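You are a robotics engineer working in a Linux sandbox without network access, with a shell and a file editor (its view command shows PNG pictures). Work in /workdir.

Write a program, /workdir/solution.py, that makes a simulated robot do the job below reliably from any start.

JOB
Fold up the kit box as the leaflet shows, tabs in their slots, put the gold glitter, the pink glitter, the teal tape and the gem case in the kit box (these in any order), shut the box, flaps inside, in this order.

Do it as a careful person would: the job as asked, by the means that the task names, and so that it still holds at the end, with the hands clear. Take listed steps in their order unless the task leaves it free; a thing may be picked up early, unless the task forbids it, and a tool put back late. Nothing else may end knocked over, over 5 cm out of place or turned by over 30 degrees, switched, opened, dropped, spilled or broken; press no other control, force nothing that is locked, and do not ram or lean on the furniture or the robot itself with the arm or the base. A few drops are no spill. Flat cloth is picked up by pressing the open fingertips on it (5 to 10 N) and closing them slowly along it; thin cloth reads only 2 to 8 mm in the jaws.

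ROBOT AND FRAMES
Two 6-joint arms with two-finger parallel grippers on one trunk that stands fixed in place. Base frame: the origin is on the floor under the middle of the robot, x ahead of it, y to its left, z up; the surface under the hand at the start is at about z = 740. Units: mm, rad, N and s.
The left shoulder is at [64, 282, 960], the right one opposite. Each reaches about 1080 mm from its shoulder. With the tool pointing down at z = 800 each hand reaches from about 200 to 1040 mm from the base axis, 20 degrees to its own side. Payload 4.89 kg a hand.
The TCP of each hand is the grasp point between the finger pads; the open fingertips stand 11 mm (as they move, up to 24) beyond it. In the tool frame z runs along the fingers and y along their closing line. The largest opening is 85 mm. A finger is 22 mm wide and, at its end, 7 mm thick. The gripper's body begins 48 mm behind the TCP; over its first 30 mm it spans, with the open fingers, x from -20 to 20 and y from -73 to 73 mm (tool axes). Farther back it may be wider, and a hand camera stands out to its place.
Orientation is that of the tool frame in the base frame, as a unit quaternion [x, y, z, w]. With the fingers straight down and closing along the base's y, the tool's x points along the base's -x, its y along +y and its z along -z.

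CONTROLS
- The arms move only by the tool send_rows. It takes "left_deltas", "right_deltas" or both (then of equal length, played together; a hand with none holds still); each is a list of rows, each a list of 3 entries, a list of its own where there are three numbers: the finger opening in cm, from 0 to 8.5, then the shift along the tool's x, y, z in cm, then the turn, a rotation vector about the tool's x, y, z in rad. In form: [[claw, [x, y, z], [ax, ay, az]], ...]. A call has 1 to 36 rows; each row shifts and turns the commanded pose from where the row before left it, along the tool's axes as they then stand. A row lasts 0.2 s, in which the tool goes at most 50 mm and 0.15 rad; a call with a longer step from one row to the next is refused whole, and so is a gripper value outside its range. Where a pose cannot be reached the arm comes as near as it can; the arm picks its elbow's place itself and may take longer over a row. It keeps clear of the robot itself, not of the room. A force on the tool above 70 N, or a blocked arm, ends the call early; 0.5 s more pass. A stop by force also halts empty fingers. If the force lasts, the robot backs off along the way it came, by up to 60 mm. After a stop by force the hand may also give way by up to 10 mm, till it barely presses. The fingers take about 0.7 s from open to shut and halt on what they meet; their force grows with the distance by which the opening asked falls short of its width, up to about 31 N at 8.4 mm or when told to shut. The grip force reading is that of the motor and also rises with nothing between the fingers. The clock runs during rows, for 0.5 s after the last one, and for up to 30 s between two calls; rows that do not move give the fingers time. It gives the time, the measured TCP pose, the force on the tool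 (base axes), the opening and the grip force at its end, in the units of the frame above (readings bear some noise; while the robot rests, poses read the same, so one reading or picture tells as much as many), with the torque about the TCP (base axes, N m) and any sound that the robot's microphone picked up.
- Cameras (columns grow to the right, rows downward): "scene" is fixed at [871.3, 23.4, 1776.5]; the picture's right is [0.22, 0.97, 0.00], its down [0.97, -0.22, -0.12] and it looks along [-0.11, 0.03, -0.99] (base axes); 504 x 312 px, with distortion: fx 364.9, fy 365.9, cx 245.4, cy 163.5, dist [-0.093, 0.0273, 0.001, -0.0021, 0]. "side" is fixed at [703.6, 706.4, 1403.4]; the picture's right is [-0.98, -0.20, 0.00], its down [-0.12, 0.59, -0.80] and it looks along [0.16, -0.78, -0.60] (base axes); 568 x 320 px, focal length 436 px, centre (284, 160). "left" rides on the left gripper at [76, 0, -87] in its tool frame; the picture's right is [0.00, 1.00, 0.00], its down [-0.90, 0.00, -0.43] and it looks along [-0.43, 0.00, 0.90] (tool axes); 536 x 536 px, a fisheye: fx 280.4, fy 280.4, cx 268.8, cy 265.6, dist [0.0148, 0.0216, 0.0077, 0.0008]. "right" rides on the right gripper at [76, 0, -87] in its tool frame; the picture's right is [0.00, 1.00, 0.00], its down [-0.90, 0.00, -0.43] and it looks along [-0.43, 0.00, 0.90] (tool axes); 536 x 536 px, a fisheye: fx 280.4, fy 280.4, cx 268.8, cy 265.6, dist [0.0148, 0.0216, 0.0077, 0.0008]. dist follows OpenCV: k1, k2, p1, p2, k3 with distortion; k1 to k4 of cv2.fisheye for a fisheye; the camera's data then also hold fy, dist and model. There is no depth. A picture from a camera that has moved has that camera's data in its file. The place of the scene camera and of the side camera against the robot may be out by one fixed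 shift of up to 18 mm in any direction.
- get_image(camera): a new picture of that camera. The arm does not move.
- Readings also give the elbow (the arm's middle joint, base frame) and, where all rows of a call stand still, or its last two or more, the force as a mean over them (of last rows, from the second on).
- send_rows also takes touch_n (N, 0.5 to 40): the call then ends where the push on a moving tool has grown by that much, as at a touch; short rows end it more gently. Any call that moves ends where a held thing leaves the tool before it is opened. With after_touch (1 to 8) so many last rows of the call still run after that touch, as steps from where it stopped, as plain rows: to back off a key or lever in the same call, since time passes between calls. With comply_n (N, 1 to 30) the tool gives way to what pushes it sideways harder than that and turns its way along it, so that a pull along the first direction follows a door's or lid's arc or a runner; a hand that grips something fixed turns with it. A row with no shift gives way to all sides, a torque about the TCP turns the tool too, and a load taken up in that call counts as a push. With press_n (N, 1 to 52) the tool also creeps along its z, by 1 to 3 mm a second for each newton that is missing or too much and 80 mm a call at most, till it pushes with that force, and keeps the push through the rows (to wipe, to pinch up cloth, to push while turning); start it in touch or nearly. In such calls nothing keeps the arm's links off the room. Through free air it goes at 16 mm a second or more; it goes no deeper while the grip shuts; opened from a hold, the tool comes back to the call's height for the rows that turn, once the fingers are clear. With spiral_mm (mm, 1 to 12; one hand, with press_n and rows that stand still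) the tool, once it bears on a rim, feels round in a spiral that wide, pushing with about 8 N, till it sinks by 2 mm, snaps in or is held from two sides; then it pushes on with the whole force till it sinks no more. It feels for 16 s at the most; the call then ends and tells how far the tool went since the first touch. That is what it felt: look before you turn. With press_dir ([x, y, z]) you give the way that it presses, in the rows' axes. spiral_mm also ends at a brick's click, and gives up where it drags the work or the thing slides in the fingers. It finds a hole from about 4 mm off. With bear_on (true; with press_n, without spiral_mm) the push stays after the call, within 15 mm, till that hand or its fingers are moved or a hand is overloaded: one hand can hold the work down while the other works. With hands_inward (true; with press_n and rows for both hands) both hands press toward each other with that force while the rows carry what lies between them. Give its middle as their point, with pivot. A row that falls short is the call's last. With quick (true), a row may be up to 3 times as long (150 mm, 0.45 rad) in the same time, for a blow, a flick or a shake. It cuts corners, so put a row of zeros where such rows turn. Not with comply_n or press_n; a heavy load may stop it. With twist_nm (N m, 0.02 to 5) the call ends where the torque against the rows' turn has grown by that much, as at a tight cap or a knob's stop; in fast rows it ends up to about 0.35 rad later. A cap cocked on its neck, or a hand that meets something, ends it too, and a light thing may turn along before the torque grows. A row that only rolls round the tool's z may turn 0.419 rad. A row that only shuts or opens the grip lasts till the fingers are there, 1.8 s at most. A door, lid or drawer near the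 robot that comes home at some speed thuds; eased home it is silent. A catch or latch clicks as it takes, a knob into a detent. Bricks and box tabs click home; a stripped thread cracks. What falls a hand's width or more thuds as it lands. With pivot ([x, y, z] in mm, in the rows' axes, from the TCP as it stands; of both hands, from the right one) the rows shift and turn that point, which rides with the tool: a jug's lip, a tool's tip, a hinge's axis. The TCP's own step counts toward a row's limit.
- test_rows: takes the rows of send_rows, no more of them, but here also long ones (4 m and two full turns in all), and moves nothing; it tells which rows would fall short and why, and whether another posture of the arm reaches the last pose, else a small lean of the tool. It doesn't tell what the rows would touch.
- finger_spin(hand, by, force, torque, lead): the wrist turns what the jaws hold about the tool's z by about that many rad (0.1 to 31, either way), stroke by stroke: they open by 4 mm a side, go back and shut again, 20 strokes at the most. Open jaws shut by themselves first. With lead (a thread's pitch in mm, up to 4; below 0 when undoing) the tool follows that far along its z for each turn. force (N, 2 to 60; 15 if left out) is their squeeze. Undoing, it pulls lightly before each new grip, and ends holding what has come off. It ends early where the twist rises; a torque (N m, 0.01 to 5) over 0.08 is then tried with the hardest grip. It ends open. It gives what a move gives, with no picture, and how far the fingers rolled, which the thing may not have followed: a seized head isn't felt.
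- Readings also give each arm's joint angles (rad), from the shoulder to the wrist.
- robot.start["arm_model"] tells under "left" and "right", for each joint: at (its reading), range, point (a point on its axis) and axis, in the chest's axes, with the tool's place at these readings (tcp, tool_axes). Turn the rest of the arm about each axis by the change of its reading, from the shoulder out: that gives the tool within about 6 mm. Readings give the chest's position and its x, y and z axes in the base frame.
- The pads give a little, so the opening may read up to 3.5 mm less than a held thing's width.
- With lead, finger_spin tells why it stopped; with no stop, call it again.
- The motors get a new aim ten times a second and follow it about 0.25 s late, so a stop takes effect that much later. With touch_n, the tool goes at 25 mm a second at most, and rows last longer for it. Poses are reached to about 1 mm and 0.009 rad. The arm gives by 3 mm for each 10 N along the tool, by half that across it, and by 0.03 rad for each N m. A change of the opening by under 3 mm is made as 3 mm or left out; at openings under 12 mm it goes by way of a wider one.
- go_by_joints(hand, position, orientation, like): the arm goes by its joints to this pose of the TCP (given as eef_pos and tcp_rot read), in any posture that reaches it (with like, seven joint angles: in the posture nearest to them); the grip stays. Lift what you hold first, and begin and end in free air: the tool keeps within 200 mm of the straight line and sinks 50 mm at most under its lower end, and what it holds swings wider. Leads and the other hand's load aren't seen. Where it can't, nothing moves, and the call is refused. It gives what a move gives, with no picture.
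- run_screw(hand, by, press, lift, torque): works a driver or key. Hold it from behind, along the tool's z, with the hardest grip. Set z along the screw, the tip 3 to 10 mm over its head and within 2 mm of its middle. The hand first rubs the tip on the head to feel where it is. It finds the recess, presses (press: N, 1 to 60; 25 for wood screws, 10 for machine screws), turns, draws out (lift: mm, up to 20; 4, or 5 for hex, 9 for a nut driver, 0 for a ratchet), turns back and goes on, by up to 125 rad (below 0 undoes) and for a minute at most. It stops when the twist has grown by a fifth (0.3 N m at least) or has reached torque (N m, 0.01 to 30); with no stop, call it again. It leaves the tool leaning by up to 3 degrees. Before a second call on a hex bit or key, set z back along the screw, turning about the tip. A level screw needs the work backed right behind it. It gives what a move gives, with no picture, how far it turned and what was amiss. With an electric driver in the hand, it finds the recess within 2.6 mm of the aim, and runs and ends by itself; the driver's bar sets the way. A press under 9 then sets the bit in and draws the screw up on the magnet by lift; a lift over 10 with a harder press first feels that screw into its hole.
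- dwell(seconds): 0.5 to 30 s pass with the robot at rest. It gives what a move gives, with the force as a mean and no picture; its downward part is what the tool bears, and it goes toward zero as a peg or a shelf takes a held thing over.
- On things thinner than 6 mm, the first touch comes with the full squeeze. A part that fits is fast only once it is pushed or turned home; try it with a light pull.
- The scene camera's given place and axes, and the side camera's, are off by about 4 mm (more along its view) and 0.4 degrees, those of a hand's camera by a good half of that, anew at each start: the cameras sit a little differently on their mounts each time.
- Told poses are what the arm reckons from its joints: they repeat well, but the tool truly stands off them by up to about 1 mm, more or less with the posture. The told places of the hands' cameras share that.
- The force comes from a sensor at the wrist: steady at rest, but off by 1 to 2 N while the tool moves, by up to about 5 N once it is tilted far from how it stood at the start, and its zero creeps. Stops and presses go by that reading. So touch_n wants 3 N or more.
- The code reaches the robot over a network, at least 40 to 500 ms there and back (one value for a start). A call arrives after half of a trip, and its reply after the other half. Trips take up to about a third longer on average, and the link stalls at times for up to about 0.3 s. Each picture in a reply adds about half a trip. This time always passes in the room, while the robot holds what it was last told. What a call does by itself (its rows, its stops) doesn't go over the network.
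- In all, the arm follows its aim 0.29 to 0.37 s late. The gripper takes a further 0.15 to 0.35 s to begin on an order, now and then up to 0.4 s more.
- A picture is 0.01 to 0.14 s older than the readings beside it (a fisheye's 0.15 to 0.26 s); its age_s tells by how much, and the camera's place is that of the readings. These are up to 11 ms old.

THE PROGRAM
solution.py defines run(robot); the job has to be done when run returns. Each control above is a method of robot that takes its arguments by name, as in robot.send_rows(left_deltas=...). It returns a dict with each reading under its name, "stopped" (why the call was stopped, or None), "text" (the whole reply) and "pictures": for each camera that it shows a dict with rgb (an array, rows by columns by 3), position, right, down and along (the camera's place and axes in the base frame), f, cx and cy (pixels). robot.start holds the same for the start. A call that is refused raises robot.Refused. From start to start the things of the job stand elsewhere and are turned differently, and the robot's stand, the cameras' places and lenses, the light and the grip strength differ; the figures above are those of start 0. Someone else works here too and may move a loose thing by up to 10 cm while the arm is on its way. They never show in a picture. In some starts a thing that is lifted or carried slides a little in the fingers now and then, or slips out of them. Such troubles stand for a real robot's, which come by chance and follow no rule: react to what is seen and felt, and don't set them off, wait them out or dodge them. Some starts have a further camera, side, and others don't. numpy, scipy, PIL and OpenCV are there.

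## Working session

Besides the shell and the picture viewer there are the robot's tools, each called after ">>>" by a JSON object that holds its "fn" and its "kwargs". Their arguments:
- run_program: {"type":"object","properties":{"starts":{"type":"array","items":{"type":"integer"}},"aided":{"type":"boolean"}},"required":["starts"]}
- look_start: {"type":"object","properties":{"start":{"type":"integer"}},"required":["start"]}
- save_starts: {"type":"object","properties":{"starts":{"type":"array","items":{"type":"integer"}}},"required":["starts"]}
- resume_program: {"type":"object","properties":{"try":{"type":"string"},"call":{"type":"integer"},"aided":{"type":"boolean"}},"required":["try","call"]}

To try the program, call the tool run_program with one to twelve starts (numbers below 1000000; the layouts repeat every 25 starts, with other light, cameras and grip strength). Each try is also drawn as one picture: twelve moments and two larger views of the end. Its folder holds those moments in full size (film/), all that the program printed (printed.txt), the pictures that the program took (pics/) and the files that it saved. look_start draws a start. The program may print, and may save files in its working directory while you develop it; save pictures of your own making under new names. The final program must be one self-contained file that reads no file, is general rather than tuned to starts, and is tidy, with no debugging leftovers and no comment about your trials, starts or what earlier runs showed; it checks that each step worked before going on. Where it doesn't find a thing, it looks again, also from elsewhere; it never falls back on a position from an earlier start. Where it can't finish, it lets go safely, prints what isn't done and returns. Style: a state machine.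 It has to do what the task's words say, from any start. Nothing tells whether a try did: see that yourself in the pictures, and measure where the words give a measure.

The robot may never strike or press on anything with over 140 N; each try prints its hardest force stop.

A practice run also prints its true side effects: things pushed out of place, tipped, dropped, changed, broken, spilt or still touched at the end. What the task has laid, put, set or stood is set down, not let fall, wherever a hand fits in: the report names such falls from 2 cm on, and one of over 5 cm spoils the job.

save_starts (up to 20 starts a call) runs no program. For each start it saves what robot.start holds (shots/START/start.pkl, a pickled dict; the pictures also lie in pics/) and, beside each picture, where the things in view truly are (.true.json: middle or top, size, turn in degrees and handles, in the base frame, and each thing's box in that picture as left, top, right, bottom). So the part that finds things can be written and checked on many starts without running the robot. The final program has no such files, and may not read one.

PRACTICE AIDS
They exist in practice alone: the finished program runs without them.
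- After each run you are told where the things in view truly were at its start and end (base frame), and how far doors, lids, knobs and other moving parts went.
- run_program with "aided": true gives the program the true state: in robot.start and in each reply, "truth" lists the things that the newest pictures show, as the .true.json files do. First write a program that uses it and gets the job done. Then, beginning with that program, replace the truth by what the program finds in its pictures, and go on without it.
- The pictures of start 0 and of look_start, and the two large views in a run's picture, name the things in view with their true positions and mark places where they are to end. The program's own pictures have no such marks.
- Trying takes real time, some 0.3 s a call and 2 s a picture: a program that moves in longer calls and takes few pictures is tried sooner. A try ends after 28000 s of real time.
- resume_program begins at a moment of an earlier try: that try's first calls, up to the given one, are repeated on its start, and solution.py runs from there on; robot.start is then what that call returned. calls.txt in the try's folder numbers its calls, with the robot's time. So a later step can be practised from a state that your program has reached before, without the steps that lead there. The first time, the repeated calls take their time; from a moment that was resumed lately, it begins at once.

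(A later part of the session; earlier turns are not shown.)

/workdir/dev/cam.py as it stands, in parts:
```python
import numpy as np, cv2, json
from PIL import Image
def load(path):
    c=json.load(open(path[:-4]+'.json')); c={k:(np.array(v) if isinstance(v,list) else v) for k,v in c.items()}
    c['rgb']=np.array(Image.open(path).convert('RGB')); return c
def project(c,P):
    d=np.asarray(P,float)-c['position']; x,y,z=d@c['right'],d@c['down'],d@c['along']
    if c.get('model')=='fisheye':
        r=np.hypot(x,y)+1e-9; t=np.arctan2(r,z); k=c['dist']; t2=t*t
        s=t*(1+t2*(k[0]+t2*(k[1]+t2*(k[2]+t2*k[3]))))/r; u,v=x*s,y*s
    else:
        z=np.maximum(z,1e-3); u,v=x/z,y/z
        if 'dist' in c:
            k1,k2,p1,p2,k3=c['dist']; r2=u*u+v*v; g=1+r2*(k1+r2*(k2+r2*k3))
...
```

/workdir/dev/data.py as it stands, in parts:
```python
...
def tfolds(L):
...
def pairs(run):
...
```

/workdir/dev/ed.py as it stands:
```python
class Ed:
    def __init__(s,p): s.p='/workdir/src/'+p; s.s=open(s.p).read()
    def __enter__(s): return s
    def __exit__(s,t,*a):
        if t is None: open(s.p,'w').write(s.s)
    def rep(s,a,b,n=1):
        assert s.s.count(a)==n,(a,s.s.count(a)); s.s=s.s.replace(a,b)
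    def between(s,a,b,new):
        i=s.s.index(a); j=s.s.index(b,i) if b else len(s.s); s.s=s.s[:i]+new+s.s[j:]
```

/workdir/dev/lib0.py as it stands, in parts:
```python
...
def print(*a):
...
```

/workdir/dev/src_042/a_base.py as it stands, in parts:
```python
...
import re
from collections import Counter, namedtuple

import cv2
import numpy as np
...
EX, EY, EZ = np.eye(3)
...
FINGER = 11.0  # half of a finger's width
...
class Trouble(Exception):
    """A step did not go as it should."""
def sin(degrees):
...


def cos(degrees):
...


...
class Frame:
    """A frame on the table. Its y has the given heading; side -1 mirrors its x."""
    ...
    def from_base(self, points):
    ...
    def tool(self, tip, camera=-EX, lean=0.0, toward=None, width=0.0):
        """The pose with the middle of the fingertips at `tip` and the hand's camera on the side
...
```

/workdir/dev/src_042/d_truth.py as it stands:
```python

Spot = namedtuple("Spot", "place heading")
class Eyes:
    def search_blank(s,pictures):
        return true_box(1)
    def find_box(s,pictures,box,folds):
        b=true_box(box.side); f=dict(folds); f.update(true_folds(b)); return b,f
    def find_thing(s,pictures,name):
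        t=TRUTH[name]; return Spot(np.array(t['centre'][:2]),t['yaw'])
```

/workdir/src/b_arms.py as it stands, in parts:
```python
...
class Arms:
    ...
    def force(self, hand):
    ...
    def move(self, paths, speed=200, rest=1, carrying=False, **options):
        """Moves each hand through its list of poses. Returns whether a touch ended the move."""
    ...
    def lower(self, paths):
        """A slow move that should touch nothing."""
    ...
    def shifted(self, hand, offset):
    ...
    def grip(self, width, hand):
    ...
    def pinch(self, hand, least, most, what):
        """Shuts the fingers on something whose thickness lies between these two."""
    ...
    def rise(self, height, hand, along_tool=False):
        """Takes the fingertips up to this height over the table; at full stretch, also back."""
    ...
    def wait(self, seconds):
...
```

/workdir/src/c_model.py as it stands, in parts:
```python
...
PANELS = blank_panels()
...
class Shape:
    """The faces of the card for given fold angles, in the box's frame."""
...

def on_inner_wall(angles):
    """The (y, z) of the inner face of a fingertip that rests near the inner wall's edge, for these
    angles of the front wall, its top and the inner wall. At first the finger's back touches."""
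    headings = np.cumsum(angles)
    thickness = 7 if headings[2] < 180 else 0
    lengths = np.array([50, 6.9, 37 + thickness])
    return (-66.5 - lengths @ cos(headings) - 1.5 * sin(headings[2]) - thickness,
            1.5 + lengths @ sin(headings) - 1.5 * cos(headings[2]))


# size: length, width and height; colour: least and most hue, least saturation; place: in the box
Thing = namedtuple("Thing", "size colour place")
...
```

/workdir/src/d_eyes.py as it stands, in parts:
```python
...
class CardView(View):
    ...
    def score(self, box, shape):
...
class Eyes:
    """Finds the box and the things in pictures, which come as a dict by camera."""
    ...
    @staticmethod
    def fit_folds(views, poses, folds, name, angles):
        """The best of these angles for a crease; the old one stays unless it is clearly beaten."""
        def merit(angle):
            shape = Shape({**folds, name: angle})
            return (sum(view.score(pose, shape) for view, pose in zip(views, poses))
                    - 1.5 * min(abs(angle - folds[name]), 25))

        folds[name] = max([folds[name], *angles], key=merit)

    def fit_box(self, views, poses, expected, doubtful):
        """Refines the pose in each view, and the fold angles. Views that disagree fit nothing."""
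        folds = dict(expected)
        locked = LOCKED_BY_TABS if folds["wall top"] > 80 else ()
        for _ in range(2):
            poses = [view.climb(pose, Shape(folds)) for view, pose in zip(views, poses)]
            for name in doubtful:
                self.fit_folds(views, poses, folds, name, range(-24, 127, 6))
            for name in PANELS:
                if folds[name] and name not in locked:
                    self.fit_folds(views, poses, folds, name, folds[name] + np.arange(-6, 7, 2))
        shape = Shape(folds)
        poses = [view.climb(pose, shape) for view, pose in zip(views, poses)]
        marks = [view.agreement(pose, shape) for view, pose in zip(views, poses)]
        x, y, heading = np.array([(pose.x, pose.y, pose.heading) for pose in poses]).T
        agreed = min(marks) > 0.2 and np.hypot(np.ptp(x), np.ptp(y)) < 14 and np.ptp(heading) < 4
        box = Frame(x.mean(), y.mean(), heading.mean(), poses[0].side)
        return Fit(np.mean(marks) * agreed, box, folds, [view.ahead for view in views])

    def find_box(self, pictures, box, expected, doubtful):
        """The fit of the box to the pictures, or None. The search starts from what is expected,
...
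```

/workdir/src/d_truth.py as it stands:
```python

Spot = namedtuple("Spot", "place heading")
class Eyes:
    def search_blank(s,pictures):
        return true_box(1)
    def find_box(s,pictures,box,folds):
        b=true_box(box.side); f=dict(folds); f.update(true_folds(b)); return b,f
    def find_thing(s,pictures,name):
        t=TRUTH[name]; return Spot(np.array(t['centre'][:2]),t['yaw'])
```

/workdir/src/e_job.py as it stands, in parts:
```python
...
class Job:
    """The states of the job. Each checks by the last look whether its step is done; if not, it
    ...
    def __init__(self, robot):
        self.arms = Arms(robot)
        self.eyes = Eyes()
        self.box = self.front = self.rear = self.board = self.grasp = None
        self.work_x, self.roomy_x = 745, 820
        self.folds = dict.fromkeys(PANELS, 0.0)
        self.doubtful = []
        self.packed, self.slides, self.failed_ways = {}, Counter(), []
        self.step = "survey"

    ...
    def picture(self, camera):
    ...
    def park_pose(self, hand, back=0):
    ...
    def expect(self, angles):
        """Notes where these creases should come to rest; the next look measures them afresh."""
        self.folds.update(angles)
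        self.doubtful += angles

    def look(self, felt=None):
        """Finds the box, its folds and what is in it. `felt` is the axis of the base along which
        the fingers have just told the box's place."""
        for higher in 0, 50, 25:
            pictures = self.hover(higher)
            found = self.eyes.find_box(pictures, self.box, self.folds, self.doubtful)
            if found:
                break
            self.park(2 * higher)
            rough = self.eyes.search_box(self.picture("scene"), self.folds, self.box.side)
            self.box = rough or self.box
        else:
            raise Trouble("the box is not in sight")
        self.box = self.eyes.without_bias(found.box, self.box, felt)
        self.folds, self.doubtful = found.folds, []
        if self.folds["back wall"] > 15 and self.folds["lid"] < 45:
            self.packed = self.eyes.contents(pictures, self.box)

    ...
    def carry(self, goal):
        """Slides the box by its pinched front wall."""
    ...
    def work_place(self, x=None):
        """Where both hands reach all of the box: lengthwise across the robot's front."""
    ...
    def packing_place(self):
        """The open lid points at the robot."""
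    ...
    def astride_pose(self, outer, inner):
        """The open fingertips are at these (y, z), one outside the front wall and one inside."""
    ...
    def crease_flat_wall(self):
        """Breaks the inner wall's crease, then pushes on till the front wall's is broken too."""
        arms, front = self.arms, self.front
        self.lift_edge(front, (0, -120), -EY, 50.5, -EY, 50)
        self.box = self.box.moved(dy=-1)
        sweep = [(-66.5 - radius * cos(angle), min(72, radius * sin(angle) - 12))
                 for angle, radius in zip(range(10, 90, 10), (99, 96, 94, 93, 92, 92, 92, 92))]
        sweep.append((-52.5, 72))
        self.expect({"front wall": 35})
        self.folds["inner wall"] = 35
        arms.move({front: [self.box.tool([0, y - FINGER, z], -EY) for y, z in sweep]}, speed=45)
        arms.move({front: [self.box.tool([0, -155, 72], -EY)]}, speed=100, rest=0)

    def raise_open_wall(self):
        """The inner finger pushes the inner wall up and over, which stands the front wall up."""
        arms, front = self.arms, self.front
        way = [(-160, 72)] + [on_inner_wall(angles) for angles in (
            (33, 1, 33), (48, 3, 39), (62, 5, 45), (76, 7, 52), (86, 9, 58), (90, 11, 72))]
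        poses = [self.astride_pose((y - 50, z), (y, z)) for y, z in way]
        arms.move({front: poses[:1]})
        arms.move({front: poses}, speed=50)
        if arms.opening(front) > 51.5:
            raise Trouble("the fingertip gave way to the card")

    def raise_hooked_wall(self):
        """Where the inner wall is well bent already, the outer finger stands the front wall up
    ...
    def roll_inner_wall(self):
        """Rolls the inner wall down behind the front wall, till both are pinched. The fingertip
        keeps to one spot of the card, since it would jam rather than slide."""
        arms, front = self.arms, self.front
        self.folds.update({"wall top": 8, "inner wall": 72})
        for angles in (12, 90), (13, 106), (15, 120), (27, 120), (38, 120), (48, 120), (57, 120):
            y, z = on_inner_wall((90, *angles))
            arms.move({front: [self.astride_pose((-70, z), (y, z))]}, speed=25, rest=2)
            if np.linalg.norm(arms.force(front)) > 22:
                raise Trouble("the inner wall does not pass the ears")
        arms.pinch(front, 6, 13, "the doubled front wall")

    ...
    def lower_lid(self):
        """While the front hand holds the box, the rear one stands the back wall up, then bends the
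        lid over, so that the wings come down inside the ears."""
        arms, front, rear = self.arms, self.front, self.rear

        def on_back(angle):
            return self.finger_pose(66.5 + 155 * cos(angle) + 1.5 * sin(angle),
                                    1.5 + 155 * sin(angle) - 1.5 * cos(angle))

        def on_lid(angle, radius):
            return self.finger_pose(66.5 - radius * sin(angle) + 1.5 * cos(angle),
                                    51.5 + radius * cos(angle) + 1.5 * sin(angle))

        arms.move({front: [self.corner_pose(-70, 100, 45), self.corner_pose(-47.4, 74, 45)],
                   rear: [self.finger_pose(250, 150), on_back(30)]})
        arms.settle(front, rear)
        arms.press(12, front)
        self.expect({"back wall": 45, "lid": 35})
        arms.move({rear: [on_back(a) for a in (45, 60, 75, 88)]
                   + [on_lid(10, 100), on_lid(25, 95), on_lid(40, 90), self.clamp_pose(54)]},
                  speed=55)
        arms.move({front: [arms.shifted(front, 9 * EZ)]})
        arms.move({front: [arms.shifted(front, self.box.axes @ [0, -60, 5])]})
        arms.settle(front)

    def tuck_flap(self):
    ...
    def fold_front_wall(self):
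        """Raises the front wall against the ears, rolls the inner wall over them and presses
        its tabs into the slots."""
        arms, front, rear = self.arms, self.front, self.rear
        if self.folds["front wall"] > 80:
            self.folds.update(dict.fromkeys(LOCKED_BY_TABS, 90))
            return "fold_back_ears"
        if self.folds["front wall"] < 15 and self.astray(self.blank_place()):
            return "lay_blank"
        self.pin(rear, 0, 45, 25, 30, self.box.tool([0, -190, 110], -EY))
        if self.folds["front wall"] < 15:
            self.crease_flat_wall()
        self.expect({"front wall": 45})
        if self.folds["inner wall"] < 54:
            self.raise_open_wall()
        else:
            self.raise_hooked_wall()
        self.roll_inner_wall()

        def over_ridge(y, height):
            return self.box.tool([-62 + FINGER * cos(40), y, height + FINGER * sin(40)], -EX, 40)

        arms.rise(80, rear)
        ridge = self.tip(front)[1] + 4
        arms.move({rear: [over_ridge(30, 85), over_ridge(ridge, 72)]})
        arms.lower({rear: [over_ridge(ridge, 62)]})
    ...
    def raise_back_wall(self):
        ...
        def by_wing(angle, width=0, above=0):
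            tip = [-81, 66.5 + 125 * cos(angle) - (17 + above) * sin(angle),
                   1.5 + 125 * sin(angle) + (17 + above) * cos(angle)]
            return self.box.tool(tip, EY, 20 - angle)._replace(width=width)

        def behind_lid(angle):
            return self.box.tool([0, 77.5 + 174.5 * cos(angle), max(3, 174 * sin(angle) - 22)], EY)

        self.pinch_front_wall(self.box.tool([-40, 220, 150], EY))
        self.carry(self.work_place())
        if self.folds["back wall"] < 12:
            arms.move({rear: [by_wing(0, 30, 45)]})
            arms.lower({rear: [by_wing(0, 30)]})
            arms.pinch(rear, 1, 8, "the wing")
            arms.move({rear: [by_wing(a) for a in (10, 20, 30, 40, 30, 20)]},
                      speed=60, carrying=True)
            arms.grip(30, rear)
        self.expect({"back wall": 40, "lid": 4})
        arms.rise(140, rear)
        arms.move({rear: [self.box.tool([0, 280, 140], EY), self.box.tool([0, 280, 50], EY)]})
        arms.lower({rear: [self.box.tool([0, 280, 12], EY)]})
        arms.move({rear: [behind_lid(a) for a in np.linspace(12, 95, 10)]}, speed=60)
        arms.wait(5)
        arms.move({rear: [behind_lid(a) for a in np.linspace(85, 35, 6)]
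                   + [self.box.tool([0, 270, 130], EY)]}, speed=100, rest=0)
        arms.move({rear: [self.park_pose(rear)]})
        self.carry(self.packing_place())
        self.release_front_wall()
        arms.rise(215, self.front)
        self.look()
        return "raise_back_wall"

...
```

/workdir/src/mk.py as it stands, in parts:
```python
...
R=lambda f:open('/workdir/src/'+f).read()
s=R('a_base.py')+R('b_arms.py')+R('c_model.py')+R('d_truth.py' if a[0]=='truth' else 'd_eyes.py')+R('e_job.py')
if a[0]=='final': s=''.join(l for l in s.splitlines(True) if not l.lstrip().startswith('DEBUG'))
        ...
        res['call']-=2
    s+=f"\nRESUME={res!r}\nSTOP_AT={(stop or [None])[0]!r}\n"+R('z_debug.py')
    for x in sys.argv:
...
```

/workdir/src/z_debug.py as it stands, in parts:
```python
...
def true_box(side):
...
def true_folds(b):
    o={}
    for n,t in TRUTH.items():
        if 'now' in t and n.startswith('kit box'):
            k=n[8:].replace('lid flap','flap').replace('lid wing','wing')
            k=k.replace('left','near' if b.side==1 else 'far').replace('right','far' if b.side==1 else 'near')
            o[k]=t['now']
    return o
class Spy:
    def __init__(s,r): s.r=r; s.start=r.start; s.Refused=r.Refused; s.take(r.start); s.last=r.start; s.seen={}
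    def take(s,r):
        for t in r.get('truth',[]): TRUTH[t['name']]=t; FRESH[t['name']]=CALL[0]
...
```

```bash
cd /workdir; awk '/== fold_flap/{c++} c>=2' runs/056_start59/log.txt | head -32 | sed -E 's/^([0-9]+) [^ ]*\//\1 /' | cut -c1-150 | sed -n '2,26p'; grep LOOK runs/056_start59/log.txt | sed -n '7,11p'; echo; for d in runs/056_start{48,51,52,55,56,59,60} runs/051_start{46,47,49,53,54,57,58}; do echo "$(basename $d): $(awk '/== raise_back_wall/{c++} c==1' $d/log.txt | grep -E 'BW=|LID=' | sed -E 's/^[0-9]+ [^ ]+ //; s/F\([^)]*\)(f\([^)]*\))?w[0-9.]+//; s/L\([^)]*\)//; s/\|[-0-9,]+//; s/ +/ /g' | tr '\n' ';' | cut -c1-220)"; done
```

```text
== raise_back_wall after call 237 t=544
238 pinch_front_wall:807 F(-0,-63,71.0)w33.9 L(-40,219,150.1) |-1,0,0
239 lower:203 F(-1,-63,25.5)w33.9 |-1,0,0
240 grip:210 F(-1,-63,24.6)w9.6 |-1,0,-0
241 carry:814 F(-67,-61,24.8)w9.6 |-68,3,-0
242 raise_back_wall:1368 L(-82,192,65.3)w29.9 |-2,1,0
243 lower:203 L(-82,191,19.9)w29.9 |-2,1,0
244 grip:210 L(-82,191,19.3)w3.2 |-1,-0,0 nW=90
245 raise_back_wall:1371 L(-81,177,60.5)w2.9 |-1,-0,1
246 grip:210 L(-81,177,61.0)w29.9 |-1,1,0
247 rise:236 L(-81,178,140.4)w29.9 |-2,1,0
248 raise_back_wall:1376 L(-0,280,50.0) |-2,-0,0
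249 lower:203 L(-0,279,11.6) |-2,1,0
250 raise_back_wall:1378 L(-0,62,151.4) |-2,-0,0 LID=62
251 raise_back_wall:1379 F(-1,-63,24.4)w9.6 L(-0,62,151.3) |-2,-0,0
252 raise_back_wall:1380 L(0,270,129.4) |-2,-0,0
253 raise_back_wall:1382 L(-90,445,214.1) |-2,-0,0 BW=24
254 carry:814 F(63,106,24.8)f(0,-1,2)w9.6 |-0,104,-90
255 grip:210 F(1,-62,25.5)w34.5 |-1,0,0 WT=89
256 rise:236 F(1,-62,64.3)w34.5 |-1,0,0
257 release_front_wall:823 F(2,-59,62.1) |-1,0,0
258 lower:203 F(1,-59,57.6) |-1,0,0
259 press:224 F(2,-63,51.2)f(-3,3,38) |-1,0,0 t4 WT=94
260 release_front_wall:826 F(2,-63,51.0)f(-3,2,43) L(340,90,214.9) |-0,-1,0 t4 IW=85
261 rise:236 F(2,-60,54.1) |-0,-1,0
LOOK d(4,4,-0) m0.64 err(1.0,0.8,0.1) FW90/89
LOOK d(1,0,-0) m0.64 err(1.3,0.5,-0.2) nBE90/90 fBE90/89
LOOK d(4,-0,-0) m0.67 err(0.4,0.5,-0.4) fW96/94
LOOK d(-1,1,0) m0.60 err(1.9,0.2,-0.7) nW94/94
LOOK d(1,-0,0) m0.62 err(1.2,0.4,-0.5) FL60/60

056_start48:  LID=17 WT=91; BW=41;F(-2,-60,54.2) BW=38; F(-110,30,215.0) LID=6;
056_start51:  LID=23 IW=89; BW=40;F(-0,-61,54.7) BW=36;F(-109,29,215.3) LID=9;
056_start52:  LID=12 WT=91; BW=42;F(1,-61,55.0) BW=39; F(-110,30,215.4) LID=2;
056_start55:  LID=23; BW=40; F(-110,29,215.2) LID=9;
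056_start56:  LID=32; LID=29; BW=37; F(-110,29,215.8) LID=14;
056_start59:  LID=62; BW=24;F(-110,30,215.6) LID=31;
056_start60:  t1 IW=91 WT=89 LID=17; BW=42;F(1,-60,53.8) BW=39; F(-111,29,215.6) LID=6;
051_start46: f(1,2,0) LID=17; BW=42;F(1,-62,54.6) BW=39; F(-110,31,214.4) LID=6;
051_start47:  LID=22 IW=90 WT=91; BW=40;F(-0,-59,54.1) BW=37; F(-109,30,215.0) LID=9;
051_start49:  t1 LID=23; BW=40;F(1,-60,53.8) BW=37; F(-110,30,215.7) LID=10;
051_start53:  LID=15; BW=42;F(-1,-61,53.7) BW=39; F(-110,30,215.1) LID=5;
051_start54:  LID=24 IW=89; BW=39; F(-110,30,214.6) LID=10;
051_start57:  LID=28; BW=38;F(0,-60,56.9) BW=35; F(-111,29,214.9) LID=12;
051_start58:  LID=10; LID=1; BW=44;F(-0,-60,54.6) BW=41;
```

```bash
cd /workdir/src; python3 - <<'EOF'
exec(open('/workdir/dev/ed.py').read())
with Ed('z_debug.py') as e:
    e.rep('''            o[k]=t['now']
''','''            o[k]=t['now']
    if FRESH.get('kit box lid',-1)>FRESH.get('kit box back wall',-1) and FRESH['kit box lid']==FRESH['kit box']:
        _,y,z=true_box(b.side).from_base(TRUTH['kit box lid']['centre']); l=o['lid']
        o['back wall']=float(np.degrees(np.arctan2(z-1.5,y-66.5)-np.arctan2(61.5*sin(l),50+61.5*cos(l))))
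''')
EOF
cat > ../dev/faults/probe59.py <<'EOF'
def _probe(s):
    arms,rear=s.arms,s.rear
    s.box=s.work_place()
    def behind_lid(angle):
        return s.box.tool([0, 77.5 + 174.5 * cos(angle), max(3, 174 * sin(angle) - 22)], EY)
    arms.wait(0.5)
    for a in np.linspace(12, 95, 10): arms.move({rear: [behind_lid(a)]}, speed=60,rest=0)
    raise SystemExit
_i2=Job.__init__
def _i3(s,r):
    _i2(s,r); s.survey=lambda:_probe(s)
Job.__init__=_i3
EOF
./mk.py eyes 056_start59 raise_back_wall fault=probe59
```

```text
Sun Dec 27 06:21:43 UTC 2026
resume 056_start59 call 235
```

>>> {"fn": "resume_program", "kwargs": {"try": "056_start59", "call": 249, "aided": true}}

```text
start 59: the program ran to its end; ended at 590 s after 11 calls; force stops 0; side effects: kb box front is still touched; kb box inner is still touched; kb box lid is still touched; picture: runs/057_start59/film.png
truly, at the start (base frame, mm): kit box middle [733.0, -111.0, 741.0], turned -158.0 degrees; gold glitter middle [996.0, 92.0, 758.0], turned -93.0 degrees; kit box inside top [734.0, -112.0, 743.0], turned -158.0 degrees; pink glitter middle [988.0, -57.0, 758.0], turned -93.0 degrees; teal tape middle [992.0, 17.0, 757.0], turned -93.0 degrees; gem case middle [983.0, -137.0, 757.0], turned -93.0 degrees; kit box right back ear middle [665.0, -237.0, 741.0], turned to 0.0 degrees (shut 90.0, open 0.0); kit box inner wall middle [677.0, 26.0, 741.0], turned to -0.0 degrees (shut 90.0, open 0.0); kit box right side middle [630.0, -153.0, 741.0], turned to 0.0 degrees (shut 90.0, open 0.0); kit box right lid wing middle [709.0, -317.0, 741.0], turned to 0.0 degrees (shut 90.0, open 0.0); kit box wall top middle [688.0, 0.0, 741.0], turned to -0.0 degrees (shut 90.0, open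 0.0); kit box right front ear middle [595.0, -68.0, 741.0], turned to -0.0 degrees (shut 90.0, open 0.0); kit box front wall middle [698.0, -26.0, 741.0], turned to -0.0 degrees (shut 90.0, open 0.0); kit box back wall middle [768.0, -196.0, 741.0], turned to -0.0 degrees (shut 90.0, open 0.0); kit box lid middle [801.0, -276.0, 741.0], turned to -0.0 degrees (shut 90.0, open 0.0); kit box left front ear middle [801.0, 17.0, 741.0], turned to -0.0 degrees (shut 90.0, open 0.0)
truly, at the end (base frame, mm): kit box middle [743.0, 105.0, 742.0], turned -180.0 degrees; gold glitter middle [996.0, 92.0, 758.0], turned -93.0 degrees; kit box inside top [743.0, 103.0, 743.0], turned -180.0 degrees; pink glitter middle [988.0, -57.0, 758.0], turned -93.0 degrees; teal tape middle [992.0, 17.0, 757.0], turned -93.0 degrees; gem case middle [983.0, -137.0, 757.0], turned -93.0 degrees; kit box wall top middle [743.0, 168.0, 791.0], turned to 90.9 degrees (shut 90.0, open 0.0); kit box inner wall middle [743.0, 165.0, 767.0], turned to 89.7 degrees (shut 90.0, open 0.0); kit box front wall middle [743.0, 171.0, 767.0], turned to 89.9 degrees (shut 90.0, open 0.0); kit box lid flap middle [744.0, 79.0, 916.0], turned to 60.6 degrees (shut 90.0, open 0.0); kit box left front ear middle [801.0, 168.0, 767.0], turned to 89.6 degrees (shut 90.0, open 0.0); kit box right front ear middle [686.0, 168.0, 767.0], turned to 89.6 degrees (shut 90.0, open 0.0); kit box lid middle [744.0, 45.0, 851.0], turned to 23.1 degrees (shut 90.0, open 0.0); kit box left lid wing middle [824.0, 64.0, 849.0], turned to 94.4 degrees (shut 90.0, open 0.0); kit box right lid wing middle [662.0, 63.0, 849.0], turned to 90.5 degrees (shut 90.0, open 0.0); kit box left side middle [830.0, 105.0, 767.0],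 turned to 89.6 degrees (shut 90.0, open 0.0)
truly, parts that move: kit box right back ear turns from 90 (shut) to 0 (open) degrees: 0 at the start, -23.2 to 151.5 on the way, 89.4 at the end; kit box inner wall turns from 90 (shut) to 0 (open) degrees: -0 at the start, -0 to 124.3 on the way, 89.7 at the end; kit box right side turns from 90 (shut) to 0 (open) degrees: 0 at the start, 0 to 144.5 on the way, 89.6 at the end; kit box right lid wing turns from 90 (shut) to 0 (open) degrees: 0 at the start, 0 to 158 on the way, 90.5 at the end; kit box wall top turns from 90 (shut) to 0 (open) degrees: -0 at the start, -0 to 95 on the way, 90.9 at the end; kit box right front ear turns from 90 (shut) to 0 (open) degrees: -0 at the start, -23.3 to 146.5 on the way, 89.6 at the end; kit box front wall turns from 90 (shut) to 0 (open) degrees: -0 at the start, -0.2 to 90.6 on the way, 89.9 at the end; kit box back wall turns from 90 (shut) to 0 (open) degrees: -0 at the start, -1.6 to 0.3 on the way, 0 at the end
```

```bash
cd /workdir; sed -E 's/<lambda>[^ ]*//' runs/057_start59/log.txt | cut -c1-170
```

```text
236  F(-1,-63,25.0)w9.6 L(-0,279,11.9) |-2,1,0 WT=91 FW=90 IW=89 FL=60 fFE=90 nFE=90 fS=90 nS=90 fW=94 nBE=89 nW=94 BW=6 fBE=89
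237  F(-1,-65,24.9)f(-0,-5,1)w9.6 L(-0,249,14.9)f(0,5,-1) |-1,-2,0 FL=89 nW=90
238  F(-1,-66,24.7)f(-0,-8,0)w9.6 L(0,244,41.5)f(-0,9,1) |-1,-3,0 FL=79 LID=3 BW=12
239  F(-1,-67,25.2)f(-0,-11,1)w9.6 L(1,232,68.0)f(-1,12,4) |-1,-4,0 FL=72 LID=14
240  L(0,213,90.0)f(0,3,1) |-2,-1,0 FL=63 LID=22 BW=22
241  L(0,193,109.6)f(0,2,0) |-1,-1,0 BW=31
242  L(1,171,126.1) |-1,-0,0 LID=26 BW=39
243  L(-0,146,139.0) |-1,-0,0 BW=48
244  L(-0,119,147.6) |-2,-0,0 BW=58
245  L(0,92,152.0) |-1,-0,0 BW=69
246  L(0,63,151.4) |-1,-0,0 LID=23 BW=81
stopped as asked
== end 589.8
```

```bash
cd /workdir; cat > dev/faults/probe59.py <<'EOF'
def _probe(s):
    arms,rear=s.arms,s.rear
    s.box=s.work_place()
    def by_wing(angle, width=0, above=0):
        tip = [-81, 66.5 + 125 * cos(angle) - (17 + above) * sin(angle),
               1.5 + 125 * sin(angle) + (17 + above) * cos(angle)]
        return s.box.tool(tip, EY, 20 - angle)._replace(width=width)
    arms.wait(0.5)
    for a in (10,20,30,40): arms.move({rear: [by_wing(a)]}, speed=60,rest=0)
    arms.picture('scene'); arms.picture(rear)
    for a in (30,20): arms.move({rear: [by_wing(a)]}, speed=60,rest=0)
    arms.grip(30,rear); arms.rise(140,rear)
    raise SystemExit
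_i2=Job.__init__
def _i3(s,r):
    _i2(s,r); s.survey=lambda:_probe(s)
Job.__init__=_i3
EOF
cd src; ./mk.py eyes 056_start59 raise_back_wall fault=probe59
```

```text
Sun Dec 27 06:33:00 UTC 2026
resume 056_start59 call 235
```

>>> {"fn": "resume_program", "kwargs": {"try": "056_start59", "call": 244, "aided": true}}

```text
start 59: the program ran to its end; ended at 575 s after 11 calls; force stops 0; side effects: kb box front is still touched; kb box inner is still touched; picture: runs/058_start59/film.png
truly, at the start (base frame, mm): kit box middle [733.0, -111.0, 741.0], turned -158.0 degrees; gold glitter middle [996.0, 92.0, 758.0], turned -93.0 degrees; kit box inside top [734.0, -112.0, 743.0], turned -158.0 degrees; pink glitter middle [988.0, -57.0, 758.0], turned -93.0 degrees; teal tape middle [992.0, 17.0, 757.0], turned -93.0 degrees; gem case middle [983.0, -137.0, 757.0], turned -93.0 degrees; kit box right back ear middle [665.0, -237.0, 741.0], turned to 0.0 degrees (shut 90.0, open 0.0); kit box inner wall middle [677.0, 26.0, 741.0], turned to -0.0 degrees (shut 90.0, open 0.0); kit box right side middle [630.0, -153.0, 741.0], turned to 0.0 degrees (shut 90.0, open 0.0); kit box right lid wing middle [709.0, -317.0, 741.0], turned to 0.0 degrees (shut 90.0, open 0.0); kit box wall top middle [688.0, 0.0, 741.0], turned to -0.0 degrees (shut 90.0, open 0.0); kit box right front ear middle [595.0, -68.0, 741.0], turned to -0.0 degrees (shut 90.0, open 0.0); kit box front wall middle [698.0, -26.0, 741.0], turned to -0.0 degrees (shut 90.0, open 0.0); kit box back wall middle [768.0, -196.0, 741.0], turned to -0.0 degrees (shut 90.0, open 0.0); kit box lid middle [801.0, -276.0, 741.0], turned to -0.0 degrees (shut 90.0, open 0.0); kit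 box left front ear middle [801.0, 17.0, 741.0], turned to -0.0 degrees (shut 90.0, open 0.0)
truly, at the end (base frame, mm): kit box middle [744.0, 104.0, 742.0], turned -180.0 degrees; gold glitter middle [996.0, 92.0, 758.0], turned -93.0 degrees; kit box inside top [744.0, 103.0, 743.0], turned -180.0 degrees; pink glitter middle [988.0, -57.0, 758.0], turned -93.0 degrees; teal tape middle [992.0, 17.0, 757.0], turned -93.0 degrees; gem case middle [983.0, -137.0, 757.0], turned -93.0 degrees; kit box wall top middle [743.0, 168.0, 792.0], turned to 91.4 degrees (shut 90.0, open 0.0); kit box front wall middle [743.0, 171.0, 767.0], turned to 89.7 degrees (shut 90.0, open 0.0); kit box inner wall middle [743.0, 165.0, 767.0], turned to 89.1 degrees (shut 90.0, open 0.0); kit box left front ear middle [801.0, 168.0, 767.0], turned to 89.6 degrees (shut 90.0, open 0.0); kit box right front ear middle [686.0, 167.0, 767.0], turned to 89.6 degrees (shut 90.0, open 0.0); kit box left side middle [830.0, 105.0, 767.0], turned to 89.6 degrees (shut 90.0, open 0.0); kit box right side middle [657.0, 104.0, 767.0], turned to 89.6 degrees (shut 90.0, open 0.0); kit box right lid wing middle [663.0, -73.0, 776.0], turned to 90.6 degrees (shut 90.0, open 0.0); kit box left back ear middle [803.0, 41.0, 767.0], turned to 89.2 degrees (shut 90.0, open 0.0); kit box right back ear middle [686.0, 41.0, 767.0], turned to 89.4 degrees (shut 90.0, open 0.0)
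truly, parts that move: kit box right back ear turns from 90 (shut) to 0 (open) degrees: 0 at the start, -23.2 to 151.5 on the way, 89.4 at the end; kit box inner wall turns from 90 (shut) to 0 (open) degrees: -0 at the start, -0 to 124.3 on the way, 89.1 at the end; kit box right side turns from 90 (shut) to 0 (open) degrees: 0 at the start, 0 to 144.5 on the way, 89.6 at the end; kit box right lid wing turns from 90 (shut) to 0 (open) degrees: 0 at the start, 0 to 158 on the way, 90.6 at the end; kit box wall top turns from 90 (shut) to 0 (open) degrees: -0 at the start, -0 to 95 on the way, 91.4 at the end; kit box right front ear turns from 90 (shut) to 0 (open) degrees: -0 at the start, -23.3 to 146.5 on the way, 89.6 at the end; kit box front wall turns from 90 (shut) to 0 (open) degrees: -0 at the start, -0.2 to 90.6 on the way, 89.7 at the end; kit box back wall turns from 90 (shut) to 0 (open) degrees: -0 at the start, -1.6 to 0.3 on the way, 0 at the end
```

```bash
cd /workdir; sed -E 's/<lambda>[^ ]*//' runs/058_start59/log.txt | cut -c1-170
```

```text
236  F(-1,-63,24.9)w9.6 L(-82,191,19.3)w3.2 |-1,-0,0 WT=92 FW=90 IW=89 nW=90 fFE=90 nFE=90 FL=60 fS=90 nS=90 nBE=89 fW=94 fBE=89
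237  L(-81,187,39.8)f(0,-2,-2)w3.2 |-1,1,0 t1 LID=3 BW=8
238  L(-81,179,59.3)f(-1,2,-3)w3.2 |-1,-0,1 t1 BW=16
239  L(-81,168,77.3)f(-2,3,-2)w3.2 |-1,-0,1 t1 LID=6 BW=25
240  L(-81,152,94.5)f(-2,4,-2)w3.2 |-1,-0,1 t1 BW=36
243  L(-81,167,78.6)f(-1,1,-1)w3.2 |-1,1,1 t1 LID=3 BW=28
244  L(-81,178,59.9)f(-2,-1,-1)w3.2 |-1,1,1 BW=19
245 _probe/grip:210 L(-81,178,60.3)w29.9 |-1,-0,0 LID=-1 BW=8
246 _probe/rise:236 L(-81,178,139.5)w29.9 |-1,1,0 BW=-0
stopped as asked
== end 575.2
```

```bash
cd /workdir/src; python3 - <<'EOF'
exec(open('/workdir/dev/ed.py').read())
with Ed('e_job.py') as e:
    e.rep('''            return self.box.tool(tip, EY, 20 - angle)._replace(width=width)

        def behind_lid(angle):
            return self.box.tool([0, 77.5 + 174.5 * cos(angle), max(3, 174 * sin(angle) - 22)], EY)
''','''            return self.box.tool(tip, EY, 40 - angle)._replace(width=width)

        def under_lid(angle, away=0, above=0):
            """The fingers slide toward the lid's end as it rises, which keeps the lid straight."""
            overlap, slope = 28 - angle / 5, max(angle, 45)
            y = 66.5 + 174 * cos(angle) + 1.5 * sin(angle) - overlap * cos(slope) + away
            z = 1.5 + 174 * sin(angle) - 1.5 * cos(angle) - overlap * sin(slope) + above
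            return self.box.tool([0, y + FINGER * cos(45), z - FINGER * sin(45)], EY, 45)
''')
    e.between('''        if self.folds["back wall"] < 12:
''','''        arms.move({rear: [self.park_pose(rear)]})
        self.carry(self.packing_place())''','''        creased = self.folds["back wall"] > 14
        self.expect({"back wall": 42, "lid": 2})
        if not creased:
            arms.move({rear: [by_wing(0, 30, 45)]})
            arms.lower({rear: [by_wing(0, 30)]})
            arms.pinch(rear, 1, 8, "the wing")
            arms.move({rear: [by_wing(a) for a in range(5, 56, 10)]}, speed=60, carrying=True)
            arms.wait(4)
            arms.move({rear: [by_wing(a) for a in (45, 35, 25)]}, speed=60, carrying=True)
            arms.grip(30, rear)
        arms.rise(150, rear)
        arms.move({rear: [under_lid(12, 60, 140), under_lid(12, 60, 40)]})
        arms.lower({rear: [under_lid(12, 60, 4)]})
        arms.move({rear: [under_lid(a) for a in np.linspace(12, 93, 10)]}, speed=60)
        arms.wait(5)
        arms.move({rear: [under_lid(a) for a in np.linspace(85, 35, 6)] + [under_lid(35, 70, 40)]},
                  speed=100, rest=0)
''')
    e.rep('''        way = [(-160, 72)] + [on_inner_wall(angles) for angles in (
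            (33, 1, 33), (48, 3, 39), (62, 5, 45), (76, 7, 52), (86, 9, 58), (90, 11, 72))]
        poses = [self.astride_pose((y - 50, z), (y, z)) for y, z in way]
''','''        way = [(-160, 62), (-136, 62), (-112, 77), (-87, 83), (-60, 82), (-42, 76), (-30, 63)]
        poses = [self.astride_pose((y - 50 * cos(30), z - 50 * sin(30)), (y, z)) for y, z in way]
''')
    e.rep('''        """The inner finger pushes the inner wall up and over, which stands the front wall up."""
''','''        """The inner finger pushes the inner wall up and over, which stands the front wall up.
        The hand leans, since the sprung fingertip gives way to a push on its back."""
''')
    e.rep('''        self.expect({"front wall": 35})
        self.folds["inner wall"] = 35
''','''        self.expect({"front wall": 35, "inner wall": 35})
''')
    e.rep('''        self.folds.update({"wall top": 8, "inner wall": 72})
''','')
    e.rep('''        self.expect({"front wall": 45})
        if self.folds["inner wall"] < 54:
            self.raise_open_wall()
        else:
            self.raise_hooked_wall()
''','''        hooked = self.folds["inner wall"] > 54
        self.expect({"front wall": 45, "wall top": 5, "inner wall": 60})
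        if hooked:
            self.raise_hooked_wall()
        else:
            self.raise_open_wall()
''')
    e.rep('''                  speed=55)
        arms.move({front: [arms.shifted(front, 9 * EZ)]})
''','''                  speed=55)
        if arms.force(front)[2] < 5:
            raise Trouble("the box slid from under the fingers")
        arms.move({front: [arms.shifted(front, 9 * EZ)]})
''')
with Ed('c_model.py') as e:
    e.between('def on_inner_wall(angles):','# size: length','''def on_inner_wall(top, inner):
    """The (y, z) of a spot near the inner wall's edge, with the front wall upright and its top
    and the inner wall at these angles."""
    headings, lengths = np.cumsum([90, top, inner]), np.array([50, 6.9, 37])
    return (-66.5 - lengths @ cos(headings) - 1.5 * sin(headings[2]),
            1.5 + lengths @ sin(headings) - 1.5 * cos(headings[2]))


''')
with Ed('e_job.py') as e:
    e.rep("on_inner_wall((90, *angles))","on_inner_wall(*angles)")
with Ed('d_eyes.py') as e:
    e.between('''    def fit_folds(views, poses, folds, name, angles):''','''    def fit_box(''','''    def fit_folds(views, poses, folds, ranges):
        """The best angles for these creases; the old ones stay unless they are clearly beaten."""
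        def merit(trial):
            shape = Shape({**folds, **trial})
            change = sum(abs(angle - folds[name]) for name, angle in trial.items())
            return (sum(view.score(pose, shape) for view, pose in zip(views, poses))
                    - 1.5 * min(change, 25))

        trials = [dict(zip(ranges, angles)) for angles in product(*ranges.values())]
        folds.update(max([{}, *trials], key=merit))

''')
    e.rep('''            for name in doubtful:
                self.fit_folds(views, poses, folds, name, range(-24, 127, 6))
            for name in PANELS:
                if folds[name] and name not in locked:
                    self.fit_folds(views, poses, folds, name, folds[name] + np.arange(-6, 7, 2))
''','''            for name in doubtful:
                self.fit_folds(views, poses, folds, {name: range(-24, 127, 6)})
            for chain in ("front wall", "inner wall"), ("back wall", "lid"):
                if set(chain) <= set(doubtful):
                    self.fit_folds(views, poses, folds, dict.fromkeys(chain, range(0, 97, 6)))
            for name in PANELS:
                if folds[name] and name not in locked:
                    self.fit_folds(views, poses, folds, {name: folds[name] + np.arange(-6, 7, 2)})
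''')
with Ed('a_base.py') as e:
    e.rep("from collections import Counter, namedtuple\n","from collections import Counter, namedtuple\nfrom itertools import product\n")
EOF
./mk.py eyes; cat ../dev/data.py; cd ..; grep -l injected runs/*/log.txt
```

```text
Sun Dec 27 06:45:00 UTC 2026
import sys,json,glob,time; sys.path.insert(0,'/workdir/dev')
from cam import load
DEBUG={}
for f in('a_base','b_arms','c_model','d_eyes'): exec(open(f'/workdir/src/{f}.py').read())
def tbox(L):
    T,FR=L['truth'],L['fresh']; b=T['kit box']; yaw=b['yaw']
    for n in('kit box front wall','kit box wall top','kit box inner wall','kit box back wall','kit box lid'):
        if n in T and FR[n]==FR['kit box'] and abs(b.get('tilt',0))<2:
            a=T[n]['axis']; y2=np.degrees(np.arctan2(a[1],a[0])); yaw+=((y2-yaw+90)%180-90)/2; break
    return Frame(b['centre'][0],b['centre'][1],yaw+90,L['side'] or 1)
def tfolds(L):
    o=dict(L['folds'])
    for n,t in L['truth'].items():
        if 'now' in t and n.startswith('kit box'):
            k=n[8:].replace('lid flap','flap').replace('lid wing','wing')
            k=k.replace('left','near' if L['side']==1 else 'far').replace('right','far' if L['side']==1 else 'near'); o[k]=t['now']
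    return o
def looks(run):
    Ls=[json.loads(l) for l in open(run+'/looks.jsonl')]
    fs=sorted(f for f in glob.glob(run+'/pics/*.png') if not f.split('/')[-1].startswith('000_'))
    fs=fs[-len(Ls):]
    for L,f in zip(Ls,fs): assert f.endswith(L['camera']+'.png'),(f,L['camera']); L['file']=f
    return Ls
def pairs(run):
    Ls=looks(run); return [(a,b) for a,b in zip(Ls,Ls[1:]) if '/look:' in a['where'] and '/look:' in b['where'] and a['camera']=='left' and b['call']==a['call']+1]
def overlay(v,pose,folds):
    d=v.draw(pose,Shape(folds)); im=np.clip(v.rgb,0,255).astype(np.uint8); c=np.repeat(((v.merit+1)*110).astype(np.uint8)[...,None],3,2)
    e=(d>0)&(cv2.erode(d,np.ones((3,3)))==0); c[e]=(255,0,0); return im,c
runs/040_start3/log.txt
runs/041_start3/log.txt
runs/043_start45/log.txt
runs/044_start45/log.txt
runs/045_start45/log.txt
```

```bash
cd /workdir; cat > dev/t_chain.py <<'EOF'
exec(open('/workdir/dev/data.py').read())
for run in ['056_start65','055_start50','051_start50','040_start3','041_start3','056_start59','056_start56','056_start52']:
    try: P=pairs('runs/'+run)
    except Exception as e: print(run,'skip',str(e)[:40]); continue
    n=0
    for a,b in P:
        T=tfolds(b); E=dict(b['folds'])
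        if 15<T['front wall']<80: E.update({"front wall": 45, "wall top": 5, "inner wall": 60}); D=["front wall","wall top","inner wall"]
        elif E['back wall']>15 and not b['packed'] and T['lid']<45: E.update({"back wall":42,"lid":2}); D=["back wall","lid"]
        else: continue
        n+=1
        if n>2: break
        e=Eyes(); e.ahead=(0.0,0.0); t=time.time()
        f=e.find_box({'left':load(a['file']),'right':load(b['file'])},Frame(*b['prior'],b['side']),E,D)
        print(run,f and [f"{k}:{f.folds[k]:.0f}/{T[k]:.0f}" for k in D],f and round(f.mark,2),round(time.time()-t,1))
EOF
python3 dev/t_chain.py
```

```text
(no output)
```

```bash
cd /workdir; tail -3 runs/056_start65/looks.jsonl | python3 -c "
import sys,json
for l in sys.stdin: L=json.loads(l); print(L['call'],L['camera'],L['where'])"; sed -i "s|'/look:' in a\['where'\] and '/look:' in b\['where'\]|('/look:' in a['where'] or 'hover' in a['where']) and ('/look:' in b['where'] or 'hover' in b['where'])|" dev/data.py; python3 dev/t_chain.py
```

```text
248 right look/hover:738
266 left look/hover:738
267 right look/hover:738
056_start65 ['front wall:22/31', 'wall top:58/1', 'inner wall:-18/35'] 0.47 5.5
056_start65 ['front wall:24/23', 'wall top:-18/-1', 'inner wall:42/30'] 0.48 5.7
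055_start50 ['front wall:48/43', 'wall top:5/1', 'inner wall:24/35'] 0.6 2.9
051_start50 ['front wall:45/41', 'wall top:5/1', 'inner wall:60/68'] 0.58 4.2
051_start50 ['back wall:36/37', 'lid:12/9'] 0.53 1.9
040_start3 ['front wall:58/52', 'wall top:24/26', 'inner wall:72/72'] 0.5 2.5
040_start3 ['front wall:34/41', 'wall top:132/26', 'inner wall:72/72'] 0.46 6.4
041_start3 ['front wall:64/52', 'wall top:6/27', 'inner wall:84/73'] 0.5 6.6
041_start3 ['front wall:60/52', 'wall top:30/29', 'inner wall:66/73'] 0.51 3.3
056_start59 ['back wall:22/22', 'lid:30/31'] 0.51 3.2
056_start59 ['back wall:26/22', 'lid:24/31'] 0.49 6.0
056_start56 ['back wall:36/35', 'lid:12/14'] 0.43 5.2
056_start56 ['back wall:42/35', 'lid:2/14'] 0.43 3.3
056_start52 ['back wall:42/39', 'lid:2/2'] 0.39 4.0
056_start52 ['back wall:42/39', 'lid:2/2'] 0.41 4.2
```

```bash
cd /workdir; sed -i 's|E.update({"front wall": 45, "wall top": 5, "inner wall": 60}); D=\["front wall","wall top","inner wall"\]|E.update({"front wall": 45, "wall top": 0, "inner wall": 58}); T["inner wall"]+=T["wall top"]; D=["front wall","inner wall"]|; s|if n>2: break|if n>5: break|; s|,.056_start59.,.056_start56.,.056_start52.||' dev/t_chain.py; python3 dev/t_chain.py | grep front
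```

```text
056_start65 ['front wall:26/31', 'inner wall:40/36'] 0.48 3.3
056_start65 ['front wall:24/23', 'inner wall:26/29'] 0.48 3.2
056_start65 ['front wall:22/31', 'inner wall:48/36'] 0.45 3.1
056_start65 ['front wall:26/31', 'inner wall:42/36'] 0.47 3.1
056_start65 ['front wall:22/23', 'inner wall:28/29'] 0.48 3.1
055_start50 ['front wall:48/43', 'inner wall:32/36'] 0.59 1.7
051_start50 ['front wall:48/41', 'inner wall:60/69'] 0.55 1.7
040_start3 ['front wall:60/52', 'inner wall:96/99'] 0.46 3.2
040_start3 ['front wall:52/41', 'inner wall:90/99'] 0.45 3.1
040_start3 ['front wall:66/52', 'inner wall:90/102'] 0.49 3.2
040_start3 ['front wall:52/42', 'inner wall:96/102'] 0.45 3.1
040_start3 ['front wall:56/41', 'inner wall:90/102'] 0.47 3.1
041_start3 ['front wall:60/52', 'inner wall:96/100'] 0.48 3.1
041_start3 ['front wall:60/52', 'inner wall:78/102'] 0.47 3.2
```

```bash
cd /workdir/src; python3 - <<'EOF'
exec(open('/workdir/dev/ed.py').read())
with Ed('e_job.py') as e:
    e.rep('''self.expect({"front wall": 45, "wall top": 5, "inner wall": 60})''','''self.expect({"front wall": 45, "inner wall": 58})''')
    e.rep('''self.folds["front wall"] < 15''','''self.folds["front wall"] < 12''',2)
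    e.rep('''        self.doubtful += angles
''','''        self.doubtful.update(angles)
''')
    e.rep("        self.doubtful = []\n","        self.doubtful = set()\n")
    e.rep("self.folds, self.doubtful = found.folds, []","self.folds, self.doubtful = found.folds, set()")
with Ed('d_eyes.py') as e:
    e.rep('''            for name in doubtful:
''','''            for name in filter(doubtful.__contains__, PANELS):
''')
    e.rep("if set(chain) <= set(doubtful):","if doubtful.issuperset(chain):")
    e.rep("for name in filter(doubtful.__contains__, PANELS):","for name in sorted(doubtful):")
EOF
./mk.py eyes 056_start65 fold_front_wall stop=fold_back_ears
```

```text
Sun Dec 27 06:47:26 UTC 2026
resume 056_start65 call 95
```

>>> {"fn": "resume_program", "kwargs": {"try": "056_start65", "call": 95, "aided": true}}

```text
start 65: the program ran to its end; ended at 349 s after 47 calls; force stops 0; side effects: none; picture: runs/059_start65/film.png
truly, at the start (base frame, mm): kit box middle [759.0, -45.0, 741.0], turned -147.0 degrees; gold glitter middle [991.0, 196.0, 758.0], turned -88.0 degrees; kit box inside top [760.0, -46.0, 743.0], turned -147.0 degrees; pink glitter middle [995.0, 47.0, 758.0], turned -88.0 degrees; teal tape middle [993.0, 121.0, 757.0], turned -88.0 degrees; gem case middle [997.0, -33.0, 757.0], turned -88.0 degrees; kit box right lid wing middle [774.0, -251.0, 741.0], turned to 0.0 degrees (shut 90.0, open 0.0); kit box right back ear middle [716.0, -182.0, 741.0], turned to 0.0 degrees (shut 90.0, open 0.0); kit box right side middle [665.0, -106.0, 741.0], turned to -0.0 degrees (shut 90.0, open 0.0); kit box lid middle [857.0, -193.0, 741.0], turned to -0.0 degrees (shut 90.0, open 0.0); kit box back wall middle [809.0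, -121.0, 741.0], turned to -0.0 degrees (shut 90.0, open 0.0); kit box lid flap middle [902.0, -262.0, 741.0], turned to 0.0 degrees (shut 90.0, open 0.0); kit box right front ear middle [615.0, -29.0, 741.0], turned to -0.0 degrees (shut 90.0, open 0.0); kit box inner wall middle [677.0, 79.0, 741.0], turned to -0.0 degrees (shut 90.0, open 0.0); kit box wall top middle [692.0, 56.0, 741.0], turned to -0.0 degrees (shut 90.0, open 0.0); kit box left lid wing middle [942.0, -140.0, 741.0], turned to 0.0 degrees (shut 90.0, open 0.0)
truly, at the end (base frame, mm): kit box middle [750.0, 107.0, 742.0], turned -179.0 degrees; gold glitter middle [991.0, 196.0, 758.0], turned -88.0 degrees; kit box inside top [750.0, 105.0, 743.0], turned -179.0 degrees; pink glitter middle [995.0, 47.0, 758.0], turned -88.0 degrees; teal tape middle [993.0, 121.0, 757.0], turned -88.0 degrees; gem case middle [997.0, -33.0, 757.0], turned -88.0 degrees; kit box wall top middle [749.0, 170.0, 791.0], turned to 93.8 degrees (shut 90.0, open 0.0); kit box front wall middle [749.0, 174.0, 767.0], turned to 89.4 degrees (shut 90.0, open 0.0); kit box inner wall middle [749.0, 166.0, 766.0], turned to 85.4 degrees (shut 90.0, open 0.0); kit box right front ear middle [692.0, 169.0, 767.0], turned to 89.6 degrees (shut 90.0, open 0.0); kit box left front ear middle [807.0, 171.0, 767.0], turned to 89.6 degrees (shut 90.0, open 0.0); kit box right side middle [664.0, 106.0, 767.0], turned to 89.8 degrees (shut 90.0, open 0.0); kit box lid middle [753.0, -71.0, 742.0], turned to 0.0 degrees (shut 90.0, open 0.0); kit box right back ear middle [661.0, 15.0, 767.0], turned to -8.5 degrees (shut 90.0, open 0.0); kit box back wall middle [752.0, 15.0, 742.0], turned to -0.1 degrees (shut 90.0, open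 0.0); kit box left side middle [837.0, 108.0, 767.0], turned to 89.8 degrees (shut 90.0, open 0.0)
truly, parts that move: kit box right lid wing turns from 90 (shut) to 0 (open) degrees: 0 at the start, 0 to 0 on the way, 0 at the end; kit box right back ear turns from 90 (shut) to 0 (open) degrees: 0 at the start, -21.2 to 0.1 on the way, -8.5 at the end; kit box right side turns from 90 (shut) to 0 (open) degrees: -0 at the start, -0 to 143.7 on the way, 89.8 at the end; kit box lid turns from 90 (shut) to 0 (open) degrees: -0 at the start, -0.3 to -0 on the way, 0 at the end; kit box back wall turns from 90 (shut) to 0 (open) degrees: -0 at the start, -1.2 to 0.3 on the way, -0.1 at the end; kit box lid flap turns from 90 (shut) to 0 (open) degrees: 0 at the start, 0 to 0 on the way, -0 at the end; kit box right front ear turns from 90 (shut) to 0 (open) degrees: -0 at the start, -21.2 to 146 on the way, 89.6 at the end; kit box inner wall turns from 90 (shut) to 0 (open) degrees: -0 at the start, -0 to 123 on the way, 85.4 at the end
```

```bash
cd /workdir; grep -E "raise_open|roll_inner|TROUBLE|pinch/|click|LOOK" runs/059_start65/log.txt | sed -E 's/^([0-9]+) [^ ]*\//\1 /; s/L\([^)]*\)(f\([^)]*\))?//' | cut -c1-130; cd src; ./mk.py eyes 056_start59 raise_back_wall stop=pack
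```

```text
LOOK d(-0,-1,0) m0.59 err(-0.0,0.5,0.1)
111 raise_open_wall:983 F(52,-182,49.8)f(-0,2,0)w49.9  |2,1,0
112 raise_open_wall:984 F(53,-53,52.5)f(0,-1,3)w50.9  |2,1,0 nFE=93 fFE=93 FW=91 WT=12 IW=64
113 roll_inner_wall:1005 F(53,-49,53.9)f(1,-1,3)w42.5  |2,1,0 IW=82
114 roll_inner_wall:1005 F(53,-51,43.9)f(1,0,4)w38.9  |2,1,0 IW=100
115 roll_inner_wall:1005 F(53,-53,36.6)f(-1,1,7)w33.1  |2,1,0 IW=113
116 roll_inner_wall:1005 F(53,-54,33.0)f(-0,3,11)w28.8  |2,0,0 nFE=90 fFE=90 WT=18 IW=116
117 roll_inner_wall:1005 F(53,-55,28.9)f(-0,6,10)w25.9  |2,0,0 WT=24
118 roll_inner_wall:1005 F(53,-59,23.2)f(-1,6,5)w18.5  |2,0,0 nS=87 WT=36 fS=87 IW=123
119 roll_inner_wall:1005 F(53,-61,20.4)f(2,5,5)w13.7  |2,0,0 WT=48
120 grip:211 F(53,-64,19.1)f(-0,3,1)w9.1  |2,0,0 WT=58
127 grip:211 F(54,-67,17.8)w13.2  |4,-2,1 t3 nS=90 WT=95 fS=90 IW=86 heard: click, click
LOOK d(4,4,0) m0.61 err(0.1,0.7,0.0) FW90/89 IW96/85
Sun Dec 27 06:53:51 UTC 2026
resume 056_start59 call 235
```

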